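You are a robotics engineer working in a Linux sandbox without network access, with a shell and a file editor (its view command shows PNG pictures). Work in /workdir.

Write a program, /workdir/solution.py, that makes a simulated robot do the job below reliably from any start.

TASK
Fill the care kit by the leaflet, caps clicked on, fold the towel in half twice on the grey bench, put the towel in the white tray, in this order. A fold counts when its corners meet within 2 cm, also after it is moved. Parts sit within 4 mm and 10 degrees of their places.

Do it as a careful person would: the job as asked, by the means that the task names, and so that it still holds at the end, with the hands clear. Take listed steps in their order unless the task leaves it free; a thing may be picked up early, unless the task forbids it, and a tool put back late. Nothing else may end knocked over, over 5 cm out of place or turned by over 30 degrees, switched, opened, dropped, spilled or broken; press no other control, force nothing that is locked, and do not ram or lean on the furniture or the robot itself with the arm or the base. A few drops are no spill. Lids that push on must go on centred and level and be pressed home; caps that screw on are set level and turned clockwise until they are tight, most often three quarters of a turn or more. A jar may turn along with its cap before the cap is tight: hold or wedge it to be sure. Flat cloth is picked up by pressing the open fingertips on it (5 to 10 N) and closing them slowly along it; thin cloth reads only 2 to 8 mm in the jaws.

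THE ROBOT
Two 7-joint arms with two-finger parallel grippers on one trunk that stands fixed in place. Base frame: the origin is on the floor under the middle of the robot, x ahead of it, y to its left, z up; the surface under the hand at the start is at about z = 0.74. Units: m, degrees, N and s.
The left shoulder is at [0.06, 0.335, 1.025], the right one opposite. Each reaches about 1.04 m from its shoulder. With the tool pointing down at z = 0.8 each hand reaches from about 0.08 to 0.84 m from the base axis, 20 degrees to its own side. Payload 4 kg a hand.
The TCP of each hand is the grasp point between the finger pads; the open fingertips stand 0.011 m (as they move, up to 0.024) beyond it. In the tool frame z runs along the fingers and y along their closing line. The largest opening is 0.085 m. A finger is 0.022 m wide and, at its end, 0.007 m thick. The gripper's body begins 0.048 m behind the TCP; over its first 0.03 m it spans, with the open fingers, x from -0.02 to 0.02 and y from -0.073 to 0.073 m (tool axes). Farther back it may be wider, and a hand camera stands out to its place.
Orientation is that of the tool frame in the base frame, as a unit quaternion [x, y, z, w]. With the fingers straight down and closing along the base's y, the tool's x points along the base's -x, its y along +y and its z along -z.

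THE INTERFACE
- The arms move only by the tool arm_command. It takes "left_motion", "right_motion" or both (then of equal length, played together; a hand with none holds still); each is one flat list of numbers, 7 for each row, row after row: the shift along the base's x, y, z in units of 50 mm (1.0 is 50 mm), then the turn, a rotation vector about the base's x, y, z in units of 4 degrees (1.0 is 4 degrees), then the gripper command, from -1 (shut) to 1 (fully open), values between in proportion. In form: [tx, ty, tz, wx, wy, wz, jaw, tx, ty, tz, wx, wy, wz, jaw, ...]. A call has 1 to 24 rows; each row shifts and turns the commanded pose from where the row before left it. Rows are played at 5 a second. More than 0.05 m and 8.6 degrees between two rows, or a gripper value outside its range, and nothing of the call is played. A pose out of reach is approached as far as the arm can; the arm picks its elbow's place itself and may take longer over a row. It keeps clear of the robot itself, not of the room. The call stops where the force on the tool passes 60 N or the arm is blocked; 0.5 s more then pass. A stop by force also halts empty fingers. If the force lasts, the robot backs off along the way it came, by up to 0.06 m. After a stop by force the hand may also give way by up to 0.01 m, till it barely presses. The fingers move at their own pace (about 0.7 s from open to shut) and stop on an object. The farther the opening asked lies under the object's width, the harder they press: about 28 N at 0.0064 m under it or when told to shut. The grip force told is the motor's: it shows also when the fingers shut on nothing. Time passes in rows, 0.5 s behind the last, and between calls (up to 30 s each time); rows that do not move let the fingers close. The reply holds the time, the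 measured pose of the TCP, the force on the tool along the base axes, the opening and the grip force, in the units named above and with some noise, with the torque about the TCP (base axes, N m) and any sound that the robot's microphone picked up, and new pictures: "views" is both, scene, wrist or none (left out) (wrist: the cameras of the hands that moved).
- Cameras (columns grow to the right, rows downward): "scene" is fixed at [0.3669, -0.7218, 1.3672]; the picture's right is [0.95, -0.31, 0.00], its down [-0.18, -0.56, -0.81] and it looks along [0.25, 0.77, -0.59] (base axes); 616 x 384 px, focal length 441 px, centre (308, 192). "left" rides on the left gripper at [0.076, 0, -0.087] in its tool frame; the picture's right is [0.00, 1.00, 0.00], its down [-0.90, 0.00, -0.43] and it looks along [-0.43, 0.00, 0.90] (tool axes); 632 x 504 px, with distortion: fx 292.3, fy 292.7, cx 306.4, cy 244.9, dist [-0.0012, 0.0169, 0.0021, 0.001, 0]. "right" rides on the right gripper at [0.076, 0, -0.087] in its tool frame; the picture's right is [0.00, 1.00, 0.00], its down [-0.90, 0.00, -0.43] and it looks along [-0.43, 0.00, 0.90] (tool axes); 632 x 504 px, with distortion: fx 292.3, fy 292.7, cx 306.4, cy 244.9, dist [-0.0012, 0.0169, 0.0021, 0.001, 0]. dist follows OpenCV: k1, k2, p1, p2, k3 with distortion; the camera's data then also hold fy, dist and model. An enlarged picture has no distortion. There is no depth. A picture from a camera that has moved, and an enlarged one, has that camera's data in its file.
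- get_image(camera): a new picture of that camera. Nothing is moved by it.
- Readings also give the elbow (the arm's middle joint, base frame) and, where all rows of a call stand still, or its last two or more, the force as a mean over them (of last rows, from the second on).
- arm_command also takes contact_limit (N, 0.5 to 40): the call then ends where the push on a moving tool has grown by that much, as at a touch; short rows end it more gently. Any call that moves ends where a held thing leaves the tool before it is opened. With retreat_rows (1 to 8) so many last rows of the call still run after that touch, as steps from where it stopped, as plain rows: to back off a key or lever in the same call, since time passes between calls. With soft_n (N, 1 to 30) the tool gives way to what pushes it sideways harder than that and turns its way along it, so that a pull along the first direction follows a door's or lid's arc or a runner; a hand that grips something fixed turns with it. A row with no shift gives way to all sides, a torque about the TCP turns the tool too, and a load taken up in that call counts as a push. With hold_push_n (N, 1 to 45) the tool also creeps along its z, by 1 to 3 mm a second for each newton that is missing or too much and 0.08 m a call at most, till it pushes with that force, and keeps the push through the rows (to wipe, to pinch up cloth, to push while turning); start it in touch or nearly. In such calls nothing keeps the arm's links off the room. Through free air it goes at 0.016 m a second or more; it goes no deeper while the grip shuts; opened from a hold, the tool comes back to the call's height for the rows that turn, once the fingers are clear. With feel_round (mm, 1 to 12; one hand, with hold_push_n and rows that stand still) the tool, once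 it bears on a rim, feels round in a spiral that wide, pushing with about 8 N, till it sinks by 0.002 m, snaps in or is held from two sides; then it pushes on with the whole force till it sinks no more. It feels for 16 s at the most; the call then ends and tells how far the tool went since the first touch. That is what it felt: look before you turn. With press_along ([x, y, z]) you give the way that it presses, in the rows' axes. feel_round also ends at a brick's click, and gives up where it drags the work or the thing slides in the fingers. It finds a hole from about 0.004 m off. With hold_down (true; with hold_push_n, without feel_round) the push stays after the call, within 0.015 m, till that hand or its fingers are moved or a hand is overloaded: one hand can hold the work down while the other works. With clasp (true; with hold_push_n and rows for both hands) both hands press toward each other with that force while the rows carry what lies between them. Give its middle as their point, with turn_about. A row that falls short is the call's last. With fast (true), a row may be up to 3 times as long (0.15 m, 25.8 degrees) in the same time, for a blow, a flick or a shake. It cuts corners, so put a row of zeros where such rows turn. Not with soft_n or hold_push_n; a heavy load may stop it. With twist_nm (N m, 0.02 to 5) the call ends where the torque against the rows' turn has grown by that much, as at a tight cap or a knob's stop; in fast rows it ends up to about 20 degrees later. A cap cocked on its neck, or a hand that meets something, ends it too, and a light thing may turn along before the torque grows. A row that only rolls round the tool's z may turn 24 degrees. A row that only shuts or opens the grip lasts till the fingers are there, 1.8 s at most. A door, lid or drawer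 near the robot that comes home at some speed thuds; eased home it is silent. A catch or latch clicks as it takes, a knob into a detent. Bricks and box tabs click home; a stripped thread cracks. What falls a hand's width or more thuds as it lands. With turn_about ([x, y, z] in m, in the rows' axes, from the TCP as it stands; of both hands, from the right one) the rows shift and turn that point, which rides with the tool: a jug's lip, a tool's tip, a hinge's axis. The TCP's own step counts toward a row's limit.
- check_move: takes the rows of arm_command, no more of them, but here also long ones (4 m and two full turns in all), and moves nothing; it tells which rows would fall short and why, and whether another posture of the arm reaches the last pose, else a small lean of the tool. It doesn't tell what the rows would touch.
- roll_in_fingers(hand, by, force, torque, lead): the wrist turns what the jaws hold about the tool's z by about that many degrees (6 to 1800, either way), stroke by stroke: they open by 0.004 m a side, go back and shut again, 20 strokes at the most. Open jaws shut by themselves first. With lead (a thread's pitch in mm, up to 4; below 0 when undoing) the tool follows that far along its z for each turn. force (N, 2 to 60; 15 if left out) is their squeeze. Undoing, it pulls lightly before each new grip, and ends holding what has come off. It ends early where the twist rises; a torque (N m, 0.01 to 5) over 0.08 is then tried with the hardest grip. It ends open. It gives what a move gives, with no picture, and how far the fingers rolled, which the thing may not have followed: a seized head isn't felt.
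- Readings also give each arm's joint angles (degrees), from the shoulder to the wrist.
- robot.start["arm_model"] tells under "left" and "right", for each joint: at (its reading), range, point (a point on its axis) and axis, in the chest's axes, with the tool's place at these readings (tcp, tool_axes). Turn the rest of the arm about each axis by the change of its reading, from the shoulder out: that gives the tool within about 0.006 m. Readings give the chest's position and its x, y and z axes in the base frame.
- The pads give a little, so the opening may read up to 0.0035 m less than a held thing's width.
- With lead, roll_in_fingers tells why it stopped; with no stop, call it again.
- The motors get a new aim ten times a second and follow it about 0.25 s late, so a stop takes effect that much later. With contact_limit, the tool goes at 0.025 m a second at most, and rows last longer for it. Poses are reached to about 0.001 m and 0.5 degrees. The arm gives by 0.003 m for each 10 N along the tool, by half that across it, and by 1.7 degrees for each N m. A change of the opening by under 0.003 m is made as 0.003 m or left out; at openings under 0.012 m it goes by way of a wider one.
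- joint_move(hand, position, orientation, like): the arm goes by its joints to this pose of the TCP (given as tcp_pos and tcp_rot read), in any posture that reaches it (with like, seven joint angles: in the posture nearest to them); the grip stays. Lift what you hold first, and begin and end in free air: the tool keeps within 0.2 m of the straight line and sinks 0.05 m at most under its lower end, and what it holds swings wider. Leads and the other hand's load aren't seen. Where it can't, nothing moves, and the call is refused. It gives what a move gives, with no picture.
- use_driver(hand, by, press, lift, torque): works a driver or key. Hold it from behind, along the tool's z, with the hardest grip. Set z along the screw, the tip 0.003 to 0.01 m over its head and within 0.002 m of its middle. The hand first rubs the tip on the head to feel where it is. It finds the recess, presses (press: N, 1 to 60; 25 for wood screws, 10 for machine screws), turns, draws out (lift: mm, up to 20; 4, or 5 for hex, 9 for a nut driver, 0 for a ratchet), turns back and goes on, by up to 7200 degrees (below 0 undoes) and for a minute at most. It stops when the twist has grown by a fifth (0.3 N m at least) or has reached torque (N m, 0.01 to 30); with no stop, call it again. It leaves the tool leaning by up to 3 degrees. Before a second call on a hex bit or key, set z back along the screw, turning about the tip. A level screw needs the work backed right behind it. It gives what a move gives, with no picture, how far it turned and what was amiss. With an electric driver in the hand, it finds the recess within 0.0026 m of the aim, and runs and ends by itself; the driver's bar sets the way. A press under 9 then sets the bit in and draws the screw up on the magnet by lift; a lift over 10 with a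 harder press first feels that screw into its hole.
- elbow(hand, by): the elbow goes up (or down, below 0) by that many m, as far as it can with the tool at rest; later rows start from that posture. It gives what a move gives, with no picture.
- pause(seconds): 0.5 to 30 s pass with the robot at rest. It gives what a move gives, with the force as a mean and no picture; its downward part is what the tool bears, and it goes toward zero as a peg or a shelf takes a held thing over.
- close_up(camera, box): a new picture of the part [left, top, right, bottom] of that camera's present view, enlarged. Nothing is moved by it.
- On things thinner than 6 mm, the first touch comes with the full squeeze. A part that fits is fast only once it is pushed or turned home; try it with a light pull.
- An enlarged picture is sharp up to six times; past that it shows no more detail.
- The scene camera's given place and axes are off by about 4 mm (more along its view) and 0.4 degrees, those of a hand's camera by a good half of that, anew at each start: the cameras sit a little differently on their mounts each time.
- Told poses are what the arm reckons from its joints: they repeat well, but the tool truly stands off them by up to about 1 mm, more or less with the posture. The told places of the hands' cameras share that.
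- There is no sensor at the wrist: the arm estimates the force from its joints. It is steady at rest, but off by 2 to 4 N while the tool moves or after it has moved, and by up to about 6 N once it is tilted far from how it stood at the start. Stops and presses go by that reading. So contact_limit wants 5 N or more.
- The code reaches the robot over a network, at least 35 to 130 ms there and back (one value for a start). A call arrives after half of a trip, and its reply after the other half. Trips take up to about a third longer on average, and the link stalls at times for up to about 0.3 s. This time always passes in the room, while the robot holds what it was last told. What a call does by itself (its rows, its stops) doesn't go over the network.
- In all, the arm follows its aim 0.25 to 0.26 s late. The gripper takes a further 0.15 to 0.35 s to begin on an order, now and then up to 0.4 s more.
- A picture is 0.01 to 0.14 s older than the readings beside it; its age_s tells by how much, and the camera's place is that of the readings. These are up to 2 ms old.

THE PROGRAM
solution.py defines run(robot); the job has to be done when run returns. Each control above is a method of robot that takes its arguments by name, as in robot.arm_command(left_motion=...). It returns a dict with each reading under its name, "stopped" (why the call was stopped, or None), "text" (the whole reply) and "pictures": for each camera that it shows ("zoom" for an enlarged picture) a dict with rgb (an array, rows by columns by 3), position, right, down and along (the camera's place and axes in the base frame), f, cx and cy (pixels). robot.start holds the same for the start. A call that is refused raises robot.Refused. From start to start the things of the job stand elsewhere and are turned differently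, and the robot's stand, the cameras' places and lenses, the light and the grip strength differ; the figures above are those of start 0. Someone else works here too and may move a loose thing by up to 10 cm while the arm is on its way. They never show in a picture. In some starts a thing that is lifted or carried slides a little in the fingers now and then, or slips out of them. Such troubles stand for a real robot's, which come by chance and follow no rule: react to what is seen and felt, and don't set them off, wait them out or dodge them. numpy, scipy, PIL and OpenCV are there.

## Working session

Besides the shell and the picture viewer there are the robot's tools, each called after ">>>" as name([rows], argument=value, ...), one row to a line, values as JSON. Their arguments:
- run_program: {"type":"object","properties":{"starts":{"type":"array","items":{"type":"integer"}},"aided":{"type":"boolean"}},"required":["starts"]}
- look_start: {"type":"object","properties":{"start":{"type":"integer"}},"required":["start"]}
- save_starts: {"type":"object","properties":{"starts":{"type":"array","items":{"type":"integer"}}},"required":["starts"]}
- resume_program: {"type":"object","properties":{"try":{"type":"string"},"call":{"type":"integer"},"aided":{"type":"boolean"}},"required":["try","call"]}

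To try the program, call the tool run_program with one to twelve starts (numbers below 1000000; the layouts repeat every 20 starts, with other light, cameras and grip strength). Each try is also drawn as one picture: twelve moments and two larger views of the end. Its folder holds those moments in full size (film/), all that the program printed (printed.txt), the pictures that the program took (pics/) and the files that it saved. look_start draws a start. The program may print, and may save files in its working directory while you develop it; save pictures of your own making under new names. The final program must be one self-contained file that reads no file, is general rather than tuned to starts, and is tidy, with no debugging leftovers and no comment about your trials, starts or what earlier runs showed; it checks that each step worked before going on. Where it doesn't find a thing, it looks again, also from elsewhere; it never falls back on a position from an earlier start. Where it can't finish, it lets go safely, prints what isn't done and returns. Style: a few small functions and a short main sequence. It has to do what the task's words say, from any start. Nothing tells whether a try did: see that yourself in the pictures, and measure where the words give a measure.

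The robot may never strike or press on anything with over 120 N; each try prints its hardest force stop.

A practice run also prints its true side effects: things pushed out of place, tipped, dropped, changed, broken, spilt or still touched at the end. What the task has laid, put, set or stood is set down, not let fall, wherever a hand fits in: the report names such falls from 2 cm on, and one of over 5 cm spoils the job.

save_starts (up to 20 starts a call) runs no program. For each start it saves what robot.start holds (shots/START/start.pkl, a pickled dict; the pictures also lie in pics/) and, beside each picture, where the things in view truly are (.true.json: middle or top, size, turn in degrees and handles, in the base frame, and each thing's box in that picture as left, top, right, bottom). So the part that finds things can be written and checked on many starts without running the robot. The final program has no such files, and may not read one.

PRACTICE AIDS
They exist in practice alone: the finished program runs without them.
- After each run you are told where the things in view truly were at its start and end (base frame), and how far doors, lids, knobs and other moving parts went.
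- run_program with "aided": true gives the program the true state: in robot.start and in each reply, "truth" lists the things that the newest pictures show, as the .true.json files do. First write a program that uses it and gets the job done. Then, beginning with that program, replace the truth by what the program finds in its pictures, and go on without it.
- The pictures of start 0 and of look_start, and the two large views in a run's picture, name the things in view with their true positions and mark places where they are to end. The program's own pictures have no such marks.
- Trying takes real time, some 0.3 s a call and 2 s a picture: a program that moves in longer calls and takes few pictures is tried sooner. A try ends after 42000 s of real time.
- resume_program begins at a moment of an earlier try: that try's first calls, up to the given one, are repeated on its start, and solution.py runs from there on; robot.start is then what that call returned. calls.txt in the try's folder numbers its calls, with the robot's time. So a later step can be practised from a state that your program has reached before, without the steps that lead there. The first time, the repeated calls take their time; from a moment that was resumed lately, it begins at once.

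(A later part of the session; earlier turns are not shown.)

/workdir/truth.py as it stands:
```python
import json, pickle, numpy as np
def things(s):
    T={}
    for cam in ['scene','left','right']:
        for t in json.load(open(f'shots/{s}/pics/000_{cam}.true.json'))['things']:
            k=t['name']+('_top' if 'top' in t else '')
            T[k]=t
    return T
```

```bash
cd /workdir; cat dev.py; cat smoke_towel.py; cat fake.py
```

```text
import time, json, glob, os, sys, numpy as np, cv2
T0=time.time()
LOG=open('log.txt','a') if 'runs/' in os.getcwd() else sys.stdout
def log(*a):
    print(*a,file=LOG,flush=True)
def truth(r,name,key='centre'):
    for x in r.get('truth') or []:
        if x['name']==name and key in x: return x
def note(self,tag):
    r=self.arms.reply; t=truth(r,'towel')
    log(f"{tag:10s} t{r['t']:.1f} real{time.time()-T0:.0f} stop={str(r['stopped'])[:40]}",*[f"|{h[0]} {np.round(r[h+'_tcp_pos'],3).tolist()} F{r[h+'_force']} w{r[h+'_gripper_width']*1000:.1f}" for h in('left','right')])
    if t: log('     ',(np.array(t['own_corners'])*1000-[0,0,740]).round().astype(int).tolist(),t['lies_open'],t['top_z'])
def loadpic(f):
    d=json.load(open(f[:-4]+'.json')); d={k:(np.array(v) if isinstance(v,list) else v) for k,v in d.items()}
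    d['rgb']=cv2.imread(f)[:,:,::-1].copy(); return d
def start_no():
    return int(os.getcwd().split('start')[-1])
BENCH={0:(.748,-.236),1:(.648,-.286),2:(.698,-.336),3:(.748,-.336),4:(.698,-.286),5:(.598,-.336),6:(.748,-.186),7:(.798,-.386),8:(.598,-.336),9:(.748,-.236),10:(.598,-.386),11:(.598,-.386),12:(.598,-.336),13:(.698,-.336),14:(.698,-.286),15:(.648,-.336),16:(.748,-.336),17:(.748,-.236),18:(.648,-.186),19:(.648,-.286)}
def install(sol):
    sol.print=log
    if hasattr(sol,'Towel'): sol.Towel.note=note
    if hasattr(sol,'Kit'): sol.Kit.note=kitnote
    play=sol.Arms.play
    def p(self,paths,**o):
        why=play(self,paths,**o)
        if why and 'as was asked' not in why:
            log('!!',why,{h:np.round(v[-1],3).tolist() for h,v in paths.items()}); (lambda *a: None)('!!',[l for l in self.reply['text'].split('\n') if not any(k in l for k in('chest','torque','elbow:','grip','tcp_rot'))])
        return why
    sol.Arms.play=p
def watch(robot,arms):
    """log every call with a sound, and things that moved while not held (aided only)"""
    TR={t['name']:t for t in robot.start.get('truth') or [] if 'centre' in t}; HELD={}
    cmd=robot.arm_command; JL=open('joints.jsonl','a')
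    def arm_command(**k):
        r=cmd(**k)
        JL.write(json.dumps({'t':r['t'],'stop':r['stopped'],'opt':{a:b for a,b in k.items() if 'motion' not in a},'rows':max(len(v) for a,v in k.items() if 'motion' in a)//7,**{h:{'p':r[h+'_tcp_pos'],'q':r[h+'_tcp_rot'],'j':r[h+'_joint angles'],'e':r[h+'_elbow'],'f':r[h+'_force'],'w':r[h+'_gripper_width']} for h in('left','right') if h+'_motion' in k},'text':r['text'].split('\n')[:2]})+'\n'); JL.flush()
        snd=[l for l in r['text'].split('\n') if 'heard' in l]
        if snd: log('   ',snd,r['t'])
        for t in r.get('truth') or []:
            if 'centre' not in t or t['name']=='towel': continue
            old=TR.get(t['name']); TR[t['name']]=t; n=t['name']
            rel=np.subtract(t['centre'],r['right_tcp_pos'])
            if np.linalg.norm(rel[:2])<0.012 and r['right_grip_force']>8: TR[n]=None
            elif old and np.linalg.norm(np.subtract(old['centre'],t['centre']))>0.003: log('  MOVED',n,old['centre'],t['centre'],old['yaw'],t['yaw'],t['tilt'],'t',r['t'],'tcp',r['right_tcp_pos'])
        return r
    robot.arm_command=arm_command

def kitnote(self,part,shift):
    import kd,sol
    r=self.arms.reply; a=truth(r,kd.NAMES[part.name])
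    if not a: return
    if part.onto: b=np.array(truth(r,kd.NAMES[part.onto])['centre'][:2])
    else: return log('  true tilt',a['tilt'])
    R=sol.rotation(self.arms.pose['right']).inv()
    log('  aimerr',(R.apply(sol.at_height(shift[:2]-(b-a['centre'][:2]),0.))*1000).round(1)[:2].tolist(),a['tilt'])

PICS={}
def count_pics(robot):
    """keep the newest truth, so that pictures can be paired with it"""
    for name in('arm_command','get_image','close_up'):
        def wrap(f):
            def g(**k):
                r=f(**k)
                if r.get('pictures'): PICS.update(r['pictures']); PICS['truth']=truth(r,'towel') or PICS.get('truth')
                return r
            return g
        setattr(robot,name,wrap(getattr(robot,name)))
def snap(arms,tag,hand,corner,out):
    import pickle
    n=len(glob.glob('snap_*.pkl'))
    pickle.dump(dict(tag=tag,hand=hand,corner=corner,out=out,wide=PICS[hand],zoom=PICS['zoom'],truth=truth(arms.reply,'towel')),open(f'snap_{n:02d}.pkl','wb'))
import sys; sys.path.insert(0,'/workdir'); import os, importlib, builtins
import numpy as np, fake, sol, dev
os.environ['SMOKE']='1'; ex=importlib.import_module(sys.argv[1])
from sol import *
from truth import things
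play=Arms.play; worst=[]
def body(q):
    w=q[6]/2; pts=[]
    for z,x,y in((finger_length(q[6]),0.011,w+0.007),(0.0,0.011,w+0.009),(-0.02,0.014,w+0.02),(-0.035,0.018,w+0.03),(-0.05,0.02,max(w+0.03,0.05)),(-0.075,0.02,0.065),(-0.1,0.038,0.06)):
        pts+=[(a*x,b*y,z) for a in(-1,0,1) for b in(-1,1)]+([(a*x,0,z) for a in(-1,1)] if z<-0.04 else [(a*x,b*w,z) for a in(-1,1) for b in(-1,1)])
    for z in np.arange(-0.12,-0.36,-0.03): pts+=[(0.046*np.cos(a),0.046*np.sin(a),z) for a in np.arange(0,6.28,0.6)]
    pts+=[(x,y,z) for x in(0.06,0.095) for y in(-0.025,0,0.025) for z in(-0.08,-0.12)]
    return q[:3]+rotation(q).apply(pts)
gaps={}; lows={}
def p(self,paths,**o):
    for k in range(len(next(iter(paths.values())))):
        a,b=[body(paths[h][k] if h in paths else self.pose[h]) for h in HANDS]
        d=np.linalg.norm(a[:,None]-b,axis=-1).min()
        if d<0.04 and not o.get('contact_limit'): gaps[TAG[0]]=min(gaps.get(TAG[0],1),round(float(d),3))
        bx,by=dev.BENCH[dev.start_no()%20]
        for h,c in(('l',a),('r',b)):
            c=c[(c[:,0]>bx-0.396)&(c[:,1]<by+0.6425)]
            if len(c) and c[:,2].min()<0.742: lows[TAG[0]+h]=min(lows.get(TAG[0]+h,1),round(float(c[:,2].min())-0.74,3))
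    if o.get('contact_limit')==5: paths={h:v[:1] for h,v in paths.items()}
    for h,v in paths.items():
        for q in v:
            L=stretch(h,q)
            if stretch(h,q,-UPPER_ARM*UP)<0.33 and np.linalg.norm(q[4:6])>40: worst.append((TAG[0]+'^',h,round(float(stretch(h,q,-UPPER_ARM*UP)),3)))
            if L<0.255 or L>0.722: worst.append((TAG[0],h,round(float(L),3)))
    return play(self,paths,**o)
Arms.play=p; TAG=['']
sol.lowest_point=lambda p,w,place,r:project(p,place)
def rect(lo,hi):
    lo,hi=np.array(lo),np.array(hi); plan=Plan((lo+hi)/2,0.3,0.001,0.74); return outline(plan,((plan.points[...,:2]>lo)&(plan.points[...,:2]<hi)).all(axis=-1).astype(float))
def shape(self,picture,centre,half):
    import inspect
    fn=[f.function for f in inspect.stack()[1:5]]; x=self.spot[0]-0.136; y=self.spot[1]
    if 'locate' in fn:
        self.k=getattr(self,'k',0)+1
        return rect(self.spot-[0.1,0.12],self.spot+[0.1,0.12]) if self.k==1 else rect((x,y-0.148),(x+0.28,y+0.148))
    if 'check_stowed' in fn: return rect(np.array(centre[:2])-0.07,np.array(centre[:2])+0.07)
    if 'pulls' in fn and '<genexpr>' not in fn:
        x0=max(0.31,self.front+0.05,x)
        return rect((x0,self.left-0.27),(x0+0.15,self.left+0.027))
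    x=max(0.31,self.front+0.05,x)
    if '<genexpr>' in fn:
        c=np.array([x,self.left+0.037]); plan=Plan(c,0.3,0.001,0.74); q=to_frame(np.r_[c,-98.],plan.points)
        return outline(plan,((q>0)&(q<0.148)).all(axis=-1).astype(float))
    if 'check_folded' in fn: return rect((x,self.left-0.265),(x+0.148,self.left-0.117))
    if 'second_fold' in fn: return rect((x,y-0.148),(x+0.148,y+0.148)) if ('look' in fn or centre[1]>y) else rect((x,self.left-0.265),(x+0.148,self.left+0.027))
    return rect((x,y-0.148),(x+0.28,y+0.148))
Towel.shape=shape
for k in THICKNESS: THICKNESS[k]=(0,1)
real_note=Towel.note
def nt(self,tag,value=None):
    TAG[0]=tag
    if os.getcwd().endswith('start0'): real_note(self,tag,value)
Towel.note=nt
def bench(self):
    bx,by=dev.BENCH[dev.start_no()%20]; self.front,self.left=bx-0.396,by+0.6425
    self.spot=np.array([np.clip(0.36,self.front+0.035,self.front+0.085)+TOWEL_SIDE/2,self.left-0.17])
ex.real_survey=bench
def fill(self): self.tray=TRAY
if not os.environ.get('NOKIT'): Kit.fill=fill
Kit.follow_tray=lambda s,p:True
for n in map(int,sys.argv[2:]):
    os.chdir('/workdir'); T=things(n); tr=T['white tray']
    for yaw in (tr['yaw'],tr['yaw']+180):
        f=np.r_[tr['centre'][:2],yaw]
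        if to_frame(f,T['blue mist cap']['centre'])[1]<0: TRAY=f
    os.makedirs(f'/tmp/fake_start{n}',exist_ok=True); os.chdir(f'/tmp/fake_start{n}')
    f=fake.Fake(n); dev.LOG=open('log.txt','w'); worst.clear(); gaps.clear(); lows.clear()
    ex.run(f)
    w={}
    for tag,h,L in worst: w.setdefault((tag,h),[]).append(L)
    builtins.print(n,f.n,round(f.r['t']),{k:(min(v),max(v)) for k,v in w.items()},'GAPS',gaps,'LOW',lows,TAG)
"""Kinematic stand-in for smoke tests: python3 fake.py START"""
import sys,os,pickle,json,runpy,numpy as np,copy
from scipy.spatial.transform import Rotation as R
class Fake:
    class Refused(Exception): pass
    def __init__(s,n):
        s.start=pickle.load(open(f'/workdir/shots/{n}/start.pkl','rb'))
        s.start['truth']=[t for c in('scene','left','right') for t in json.load(open(f'/workdir/shots/{n}/pics/000_{c}.true.json'))['things']]
        s.r={k:v for k,v in s.start.items() if k!='arm_model'}; s.r['stopped']=None; s.n=0
    def arm_command(s,**k):
        r=dict(s.r); s.n+=1
        for h in('left','right'):
            if h+'_motion' not in k: continue
            rows=np.array(k[h+'_motion']).reshape(-1,7); assert 1<=len(rows)<=24
            lim=3 if k.get('fast') else 1
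            p=np.array(r[h+'_tcp_pos']); q=R.from_quat(r[h+'_tcp_rot'])
            for w in rows:
                assert np.linalg.norm(w[:3])<=lim*1.0001 and np.linalg.norm(w[3:6])*4<=lim*8.6 and abs(w[6])<=1,w
                p=p+w[:3]*.05; q=R.from_rotvec(w[3:6]*4,degrees=True)*q
            r[h+'_tcp_pos']=p.round(4).tolist(); r[h+'_tcp_rot']=q.as_quat().tolist(); r[h+'_gripper_width']=max((w[6]+1)/2*.085,.0016)
        r['t']+=len(rows)*.2+.5; s.r=r; return r
    def check_move(s,**k):
        for h in('left','right'):
            if h+'_motion' in k: assert len(k[h+'_motion'])<=24*7
        return {'text':'every row is in reach'}
    def joint_move(s,hand,position,orientation,like):
        s.r=dict(s.r); s.r[hand+'_tcp_pos']=position; s.r[hand+'_tcp_rot']=orientation; return s.r
    def pause(s,seconds): return s.r
    def elbow(s,**k): return s.r
    def get_image(s,camera): return {'pictures':{camera:s.start['pictures'][camera]},'truth':s.start['truth'],'text':''}
    def close_up(s,camera,box): return {'pictures':{'zoom':s.start['pictures'][camera]},'truth':s.start['truth'],'text':''}
if __name__=='__main__':
    n=int(sys.argv[1]); os.makedirs(f'/tmp/fake_start{n}',exist_ok=True); os.chdir(f'/tmp/fake_start{n}')
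    f=Fake(n); runpy.run_path('/workdir/solution.py')['run'](f); print('calls',f.n,'t',f.r['t'])
```

View /workdir/start0/pics/000_scene.png

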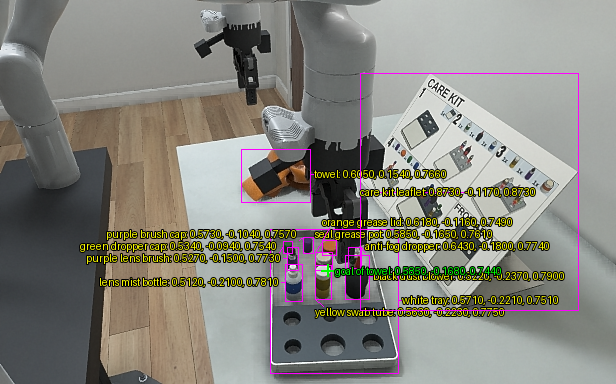

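```bash
cd /workdir
cat t23.py; cat kin.py; cat pe.py; cat tl2.py; cat z2.py; cat pv2.py; cat f3.py
```

```text
import json,pickle,numpy as np,kin
from sol import *
st=pickle.load(open('shots/6/start.pkl','rb')); A=kin.Arm(st,'left'); print(np.degrees(A.lim).round().tolist())
A.lim[5]=np.radians([-150,150])
q0=np.radians([-62.1,110.1,-69.3,27.5,8.4,117.7,32.2])
for left in (0.4595,0.409):
  for x in (0.436,0.46,0.48,0.5,0.52):
    out=[]
    for angle in (0,5,10):
        r=[]
        for o,up,tilt in ((0.065,0.03,72),(0.055,-0.04,90),(0.004,-0.04,100),(0.011,-0.01,100)):
            p=face_pose('left',np.array([x,left+o]),up,angle,0.078,tilt); q,e=A.ik(p[:3],rotation(p),q0,200)
            r.append(f"{np.degrees(q[5]):.0f}/{stretch('left',p)*1000:.0f}")
        out.append(f'{angle}: '+' '.join(r))
    print(left,x,' | '.join(out))
import numpy as np, pickle
from scipy.spatial.transform import Rotation as Rot
class Arm:
    def __init__(s,start,h):
        m=start['arm_model'][h]; C=np.array(start['chest axes']).T; c=np.array(start['chest position'])
        s.at=np.radians(m['at']); s.lim=np.radians(m['range'])
        s.pt=np.array(m['point'])@C.T+c; s.ax=np.array(m['axis'])@C.T; s.ax/=np.linalg.norm(s.ax,axis=1)[:,None]
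        s.tcp=C@np.array(m['tcp'])+c; s.R=Rot.from_matrix(C@np.array(m['tool_axes']).T).as_matrix()
    def fk(s,q):
        R=np.eye(3); t=np.zeros(3); P=[];A=[]
        Rs=Rot.from_rotvec(s.ax*(q-s.at)[:,None]).as_matrix()
        for i in range(7):
            P.append(R@s.pt[i]+t); A.append(R@s.ax[i])
            t=t+R@(s.pt[i]-Rs[i]@s.pt[i]); R=R@Rs[i]
        return R@s.tcp+t,R@s.R,np.array(P),np.array(A)
    def ik(s,p,rot,q0,it=60):
        q=np.array(q0,float)
        for _ in range(it):
            x,R,P,A=s.fk(q)
            e=np.r_[p-x,0.3*Rot.from_matrix(rot.as_matrix()@R.T).as_rotvec()]
            if np.linalg.norm(e)<1e-4: break
            J=np.r_[np.cross(A,x-P).T,0.3*A.T]
            dq=J.T@np.linalg.solve(J@J.T+1e-3*np.eye(6),e)
            q=np.clip(q+dq*min(1,0.3/np.abs(dq).max()),s.lim[:,0],s.lim[:,1])
        return q,np.linalg.norm(e)
"""pair errors at the stages"""
import sys,glob,pickle,numpy as np,itertools
for d in sorted(glob.glob(f'runs/{sys.argv[1]}_start*')):
    out=[]; L=open(d+'/log.txt').read().split('\n'); k=0
    for i,l in enumerate(L):
        tag=l.split(' ')[0]
        if ' real' not in l or tag not in('off','landed','over','patted','laid','freed','unpinched','straddled','hung','END','ironed','FOLD2','slid','under','gripped','offered','both','passed','overtray'): continue
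        try: c=np.array(eval(L[i+1].strip().split(']]')[0]+']]'))
        except Exception: continue
        if tag=='landed': k=1; continue
        if tag=='over': k=2
        if k==1:
            i=np.argsort(c[:,1]); a=lambda p:(lambda q:(c[q[1]]-c[q[0]]).round().astype(int).tolist())(sorted(p,key=lambda j:c[j,2]))
            out.append(f"F1 L{a(i[2:])} R{a(i[:2])}")
        elif k==2:
            m=max(np.linalg.norm(a-b) for a,b in itertools.combinations(c,2)); m2=max(np.linalg.norm((a-b)[:2]) for a,b in itertools.combinations(c,2))
            out.append(f"{tag[:5]} {m:.0f}/{m2:.0f}")
    print(d.split('_start')[-1],' | '.join(out).replace(', ',','))
import sys,re,glob,ast,numpy as np
run=sys.argv[1]; pat=re.compile(sys.argv[2]); starts=sys.argv[3:]
for d in sorted(glob.glob(f'runs/{run}_start*')):
    if starts and d.split('start')[-1] not in starts: continue
    L=open(d+'/log.txt').read().split('\n'); print('==',d.split('_')[-1])
    on=not any(l.startswith('KIT') for l in L)
    for i,l in enumerate(L):
        if l.startswith('KIT'): on=True
        if not on or not pat.search(l): continue
        m=re.match(r'(.*?)\s+t([\d.]+) real',l)
        if m:
            w=re.findall(r' w([\d.]+)',l); c=L[i+1].strip(); 
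            try:
                c=ast.literal_eval(c[:c.index(']]')+2]); c=' '.join(f'{x},{y},{z}' for x,y,z in c)
            except Exception: c=''
            print(f' {m[1]} t{float(m[2]):.0f} w{w[0]}/{w[1]} {c}')
        else: print(' '+l.strip()[:170])
"""z2.py ncols width  RUN_start:tag:cam[:w] ...  (tag may be regex; cam scene/left/right; w = wide picture)"""
import sys,glob,pickle,re,numpy as np,cv2
from sol import project
cols,W=int(sys.argv[1]),int(sys.argv[2]); tiles=[]
for a in sys.argv[3:]:
    run,tag,cams,*w=a.split(':')
    r,ss=run.split('_')
    for s in ss.split(','):
      for f in sorted(glob.glob(f'runs/{r}_start{s}/snap_*.pkl')):
        name=f.split('snap_')[-1][:-4]
        if not re.fullmatch(r'(\d+_)?('+tag+')(_\\w+)?',name): continue
        d=pickle.load(open(f,'rb'))
        for cam in cams.split(','):
            p=d['wide' if w else 'zoom'].get(cam)
            if p is None: continue
            im=p['rgb'][:,:,::-1].copy(); k=W/im.shape[1]; im=cv2.resize(im,(W,int(W*0.8)),interpolation=cv2.INTER_AREA); ky=im.shape[0]/p['rgb'].shape[0]
            for j,(u,v) in enumerate(project(p,d['corners'])):
                if abs(u)<5000 and abs(v)<5000: cv2.circle(im,(int(u*k),int(v*ky)),2,[(0,0,255),(0,255,0),(255,0,0),(255,0,255)][j],-1)
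            cv2.putText(im,f'{s} {name} {cam[0]}',(3,12),0,0.42,(0,0,0),3); cv2.putText(im,f'{s} {name} {cam[0]}',(3,12),0,0.42,(255,255,255),1)
            tiles.append(im)
while len(tiles)%cols: tiles.append(tiles[0]*0)
cv2.imwrite('viz/a.png',np.vstack([np.hstack(tiles[i:i+cols]) for i in range(0,len(tiles),cols)]))
print(len(tiles))
"""pv2.py ncols width half 'RUN_s1,s2:tagregex:cam:cornerindex|m[:nth]' : plan views round one own corner"""
import sys,glob,pickle,re,numpy as np,cv2
from sol import *
cols,W,half=int(sys.argv[1]),int(sys.argv[2]),float(sys.argv[3]); tiles=[]
for a in sys.argv[4:]:
    run,tag,cam,which,*lim=a.split(':'); r,ss=run.split('_')
    for s in ss.split(','):
        fs=[f for f in sorted(glob.glob(f'runs/{r}_start{s}/snap_*.pkl')) if re.fullmatch(r'(\d+_)?('+tag+')',f.split('snap_')[-1][:-4])]
        if lim: fs=[fs[int(k)] for k in lim[0].split(',') if -len(fs)<=int(k)<len(fs)]
        for f in fs:
            d=pickle.load(open(f,'rb')); c=d['corners']; p=d['zoom'].get(cam) or d['wide'].get(cam)
            if p is None: continue
            ctr=c.mean(0) if which=='m' else c[int(which)]
            plan=Plan(ctr,half,2*half/W,BENCH_Z+0.003); im=plan.draw(p,p['rgb'])[::-1,::-1,::-1][:W,:W].copy()
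            for j,k in enumerate(c):
                pp=p['position']; g=pp+(k-pp)*(plan.z-pp[2])/(k[2]-pp[2]); i,jj=plan.size-1-plan.index(g)
                if abs(i)<5000 and abs(jj)<5000: cv2.circle(im,(int(jj),int(i)),2,[(0,0,255),(0,255,0),(255,0,0),(255,0,255)][j],-1)
            t=f"{s} {f.split('snap_')[-1][:-4]} z{((c[:,2]-.74)*1000).round().astype(int).tolist()}"; cv2.putText(im,t,(3,12),0,0.42,(0,0,0),3); cv2.putText(im,t,(3,12),0,0.42,(255,255,255),1); tiles.append(im)
while len(tiles)%cols: tiles.append(tiles[0]*0)
cv2.imwrite('viz/a.png',np.vstack([np.hstack(tiles[i:i+cols]) for i in range(0,len(tiles),cols)])); print(len(tiles))
"""corners at a tag relative to the lowest one"""
import sys,glob,numpy as np
for run in sys.argv[2:]:
  for d in sorted(glob.glob(f'runs/{run}_start*')):
    L=open(d+'/log.txt').read().split('\n'); out=[]
    for i,l in enumerate(L):
        tag=l.split(' ')[0]
        if ' real' in l and tag in sys.argv[1].split(','):
            c=np.array(eval(L[i+1].strip().split(']]')[0]+']]')); m=c[3]*[1,1,0]
            out.append(tag[:5]+' '+' '.join(f'{j}:'+','.join(map(str,c[j]-m)) for j in(0,2,1)))
    if out: print(run,d.split('start')[-1],' | '.join(out))
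```

```bash
cd /workdir && python3 pe.py 056; python3 tl2.py 056 'flank|tip err|right off|left off' | cut -c1-900 | head -120
```

```text
200 
201 F1 L[-16,14,1] R[-6,2,7] | F1 L[15,-13,11] R[-7,1,7] | F1 L[14,-18,2] R[-7,1,7] | F1 L[10,-18,2] R[-7,1,7] | over 38/28 | off 24/24 | FOLD2 24/24 | slid 25/21 | under 24/23 | gripp 25/23 | offer 51/50 | offer 55/49
202 F1 L[1,-6,1] R[-4,2,8] | F1 L[2,-1,3] R[-4,2,8] | F1 L[2,-5,2] R[-4,2,8] | F1 L[5,-4,4] R[-4,2,8] | over 28/8 | off 9/6 | FOLD2 9/6 | slid 22/18 | under 15/6 | gripp 25/7 | offer 59/58 | offer 59/58
203 
204 F1 L[11,-1,7] R[3,3,2] | F1 L[10,2,12] R[3,3,2] | F1 L[9,-1,8] R[3,3,2] | F1 L[7,-1,4] R[3,3,2] | over 31/9 | off 9/9 | FOLD2 9/9 | slid 24/18 | under 13/8 | gripp 28/7 | offer 59/58 | offer 61/60
205 F1 L[9,-1,2] R[-3,4,8] | F1 L[7,-2,3] R[-3,4,8] | F1 L[6,-2,3] R[-3,3,8] | F1 L[4,-4,3] R[-3,3,8] | over 34/13 | off 14/7 | FOLD2 14/7 | slid 25/15 | under 19/7 | gripp 26/5 | offer 52/48 | offer 57/53
206 F1 L[15,-2,2] R[-3,4,3] | F1 L[13,-3,2] R[-2,5,4] | F1 L[14,-5,4] R[-2,5,4] | F1 L[20,7,24] R[-3,5,3] | over 192/192 | off 193/193 | FOLD2 193/193
207 
208 F1 L[10,2,2] R[-8,10,5] | F1 L[8,2,0] R[-9,9,5] | F1 L[8,2,3] R[-9,9,5] | F1 L[8,2,4] R[-9,9,5] | over 33/18 | off 16/15 | FOLD2 16/15 | slid 24/21 | under 20/16 | gripp 28/16 | offer 67/52 | passe 275/117 | overt 277/110 | laid 61/50 | off 58/58 | END 58/58
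210 F1 L[17,-16,1] R[-1,3,7] | F1 L[17,-12,12] R[-1,3,7] | F1 L[16,-16,5] R[-1,3,7] | F1 L[16,-17,5] R[-1,3,7] | over 33/27 | off 27/26 | FOLD2 27/26 | slid 33/23 | under 29/25 | gripp 31/25 | offer 59/59 | offer 59/59
212 F1 L[3,-9,2] R[-3,-1,13] | F1 L[3,-8,7] R[-3,-2,13] | F1 L[2,-9,2] R[-3,-2,13] | F1 L[5,15,2] R[-3,-1,13] | over 26/18 | off 19/16 | FOLD2 19/16 | slid 26/23 | under 22/18 | gripp 22/17 | offer 40/35 | passe 263/106 | overt 265/103 | laid 93/88 | off 92/91 | END 92/91
218 F1 L[12,-2,2] R[-6,6,9] | F1 L[7,-2,3] R[-7,5,9] | F1 L[7,-2,4] R[-7,5,9] | F1 L[8,-2,3] R[-6,5,9] | over 36/16 | off 17/13 | FOLD2 17/13 | slid 23/14 | under 22/13 | gripp 24/12 | offer 25/24 | passe 27/25 | overt 29/28 | laid 29/22 | off 26/20 | END 26/20
== start200
 flank t145 w2.5/70.5 390,69,79 352,324,1 638,333,16 572,42,17
 flank t147 w2.5/70.5 390,69,79 352,324,1 637,333,16 572,42,17
 flank [-8.0, -4.0, 44.0] 2.0
 tip err [5, -8, 0]
 right off [[-33, -3, -22]] w 2.0
 left off [[-24, -4, -22]] w 1.5
 flank t234 w2.5/71.5 562,47,38 623,322,3 391,343,1 475,65,51
 flank t235 w2.5/71.5 562,47,38 623,322,3 391,343,1 475,65,51
 flank [27.0, -4.0, 15.0] 0.1
 tip err [-2, -1, -1]
 right off [[21, 24, -50], [-25, 9, -29]] w 2.5
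 left off [[-27, -3, -23]] w 2.0
== start201
 flank t82 w2.0/69.5 538,-23,11 570,174,3 326,248,2 414,-21,53
 flank t84 w2.0/69.5 538,-23,11 570,174,3 326,248,2 414,-21,53
 flank [13.0, -5.0, 14.0] 0.1
 tip err [-2, 3, -4]
 right off [[-24, 4, -26]] w 1.5
 left off [[-30, 1, -19]] w 1.5
 flank t175 w2.5/69.3 391,-1,74 346,268,1 582,275,21 522,-2,17
 flank t176 w2.5/69.3 391,-1,74 346,268,1 582,275,21 522,-2,17
 flank [-9.0, -4.0, 34.0] 0.1
 tip err [0, 2, -5]
 right off [[-30, -1, -28]] w 1.5
 left off [[-11, 0, -7]] w 2.0
 left off [[-39, 1, -10], [-49, -6, -26]] w 2.5
 left off [[-53, -1, -32], [-36, 5, -19], [-46, 7, -34], [-52, -13, -22]] w 4.0
 tip err [6, -9, 8]
 right off [[-31, 35, -4], [-2, -1, -3], [-22, -1, -22], [-25, 39, 19]] w 3.2
 right off [[-26, 35, -14], [-11, 0, -2], [-30, -3, -22], [-32, 40, 21]] w 3.2
== start202
 flank t77 w2.4/70.0 541,-54,12 606,115,1 354,189,2 436,-78,57
 flank t79 w2.4/70.0 541,-54,12 606,115,1 354,189,2 436,-78,57
 flank [2.0, -6.0, 19.0] 0.3
 tip err [-2, 0, -3]
 right off [[-26, 3, -26]] w 1.6
 left off [[-28, 0, -19]] w 2.0
 flank t167 w2.4/70.4 425,-46,73 370,216,3 607,238,18 565,-44,23
 flank t168 w2.4/70.4 425,-46,73 370,216,3 607,238,18 565,-44,23
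 flank [-10.0, -2.0, 33.0] 0.2
 tip err [1, 0, -5]
 right off [[-27, 2, -29]] w 1.6
 left off [[-23, 0, -26]] w 2.0
 left off [[-50, -2, -22], [-55, -7, -24]] w 2.8
 left off [[-48, 4, -37], [-45, 10, -34], [-42, 12, -36], [-47, -12, -30]] w 4.4
 tip err [1, -1, 1]
 right off [[-29, 3, -29], [-13, -3, -3], [-26, -29, -7], [-25, 28, 6]] w 2.4
 right off [[-37, -1, -29], [-20, -12, -10], [-33, -30, -4], [-32, 29, 1]] w 2.4
== start203
 flank t80 w2.1/70.4 612,-64,2 616,159,1 369,182,2 464,-85,54
 flank t82 w2.1/70.4 612,-64,2 616,159,1 369,182,2 464,-85,54
 flank [8.0, -11.0, 21.0] 0.0
 tip err [-1, -3, 2]
 right off [[-27, 5, -16]] w 1.6
 left off [[-24, 0, -25]] w 1.6
 flank t163 w2.3/72.0 446,-30,107 415,222,2 621,232,9 531,-30,46
== start204
 flank t80 w2.1/69.2 580,14,1 574,181,1 359,237,2 459,-32,51
 flank t82 w2.1/69.2 580,14,1 574,181,1 359,237,2 458,-32,51
 flank [10.0, -6.0, 16.0] 0.0
 tip err [-3, 0, 0]
 right off [[-27, -1, -22]] w 1.6
 left off [[-25, 2, -21]] w 1.6
 flank t163 w2.3/69.9 425,-5,76 375,268,8 612,283,8 528,8,19
 flank t164 w2.3/69.9 424,-5,76 375,268,8 612,283,8 528,8,19
 flank [-14.0, -7.0, 40.0] 0.2
 tip err [-3, 1, -1]
 right off [[-17, 14, -22]] w 1.6
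 left off [[-23, 0, -25]] w 1.6
 left off [[-50, -1, -23], [-57, -5, -23]] w 2.3
 left off [[-48, 7, -31], [-47, 8, -27], [-44, 15, -36], [-48, -12, -27]] w 3.9
 tip err [2, -2, 6]
 right off [[-20, 0, -26], [-8, -1, -22], [-26, -30, 0], [-22, 29, 8]] w 2.3
 right off [[-29, 5, -26], [-14, -1, -21], [-34, -31, 1], [-29, 30, 2]] w 2.9
== start205
 flank t82 w2.3/69.6 497,-47,5 549,139,1 287,197,1 371,-77,53
 flank t84 w2.3/69.6 497,-47,5 549,139,1 287,197,1 371,-77,53
 flank [9.0, -8.0, 19.0] 0.2
 tip err [2, 1, 1]
 right off [[-29, -1, -22]] w 1.7
 left off [[-26, 3, -24]] w 2.0
 flank t169 w2.3/70.0 354,-48,71 305,218,1 540,241,4 466,-40,11
 flank t171 w2.3/70.0 354,-48,70 305,218,1 540,241,4 466,-40,11
 flank [-7.0, -9.0, 36.0] 0.4
 tip err [3, 0, 1]
 right off [[-27, 10, -24]] w 1.7
 left off [[-23, 0, -29]] w 2.0
 left off [[-51, -6, -21], [-55, -10, -24]] w 2.6
 left off [[-49, 1, -33], [-47, 8, -30], [-45, 13, -35], [-50, -10, -25]] w 4.3
 tip err [0, -6, 5]
 right off [[-37, 10, -13], [-17, 0, -27], [-24, -4, -25], [-35, 20, 17]] w 2.3
 right off [[-46, 26, -1], [-25, 1, -25], [-32, -4, -24], [-39, 31, 20]] w 2.3
== start206
 flank t77 w2.0/71.7 651,65,1 650,298,1 375,332,1 496,81,53
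 flank t78 w2.0/71.7 651,65,1 650,298,1 375,332,1 496,81,53
 flank [17.0, -1.0, 20.0] 0.1
 tip err [-2, 0, 2]
 right off [[-29, 11, -22]] w 1.7
 left off [[-29, -1, -23]] w 1.7
 flank t161 w2.5/69.7 467,96,59 413,374,1 622,388,7 536,122,37
 flank t162 w2.5/69.7 467,96,59 413,374,1 622,388,7 536,122,37
 flank [1.0, -13.0, 23.0] 0.1
 tip err [0, 2, -1]
 right off [[-26, 8, -25], [63, 42, -16]] w 1.7
 left off [[-22, 0, -20]] w 2.0
 left off [[-39, -6, -22], [-59, -27, -8]] w 2.5
== start207
 flank t76 w2.0/70.4 642,-104,13 670,58,1 430,140,2 517,-128,54
 flank t78 w2.0/70.4 642,-104,13 670,58,1 430,140,2 517,-128,54
 flank [12.0, -11.0, 20.0] 0.4
 tip err [1, -2, 1]
 right off [[-27, 4, -19]] w 1.6
 left off [[-27, 1, -23]] w 2.0
 flank t156 w2.4/71.2 498,-96,102 445,165,1 679,178,11 579,-76,42
== start208
 flank t78 w2.0/71.3 503,-45,14 504,54,1 284,198,1 380,-68,52
 flank t80 w2.0/71.3 503,-45,14 504,54,1 284,198,1 380,-68,52
 flank [13.0, -8.0, 19.0] 0.2
 tip err [1, -2, 2]
```

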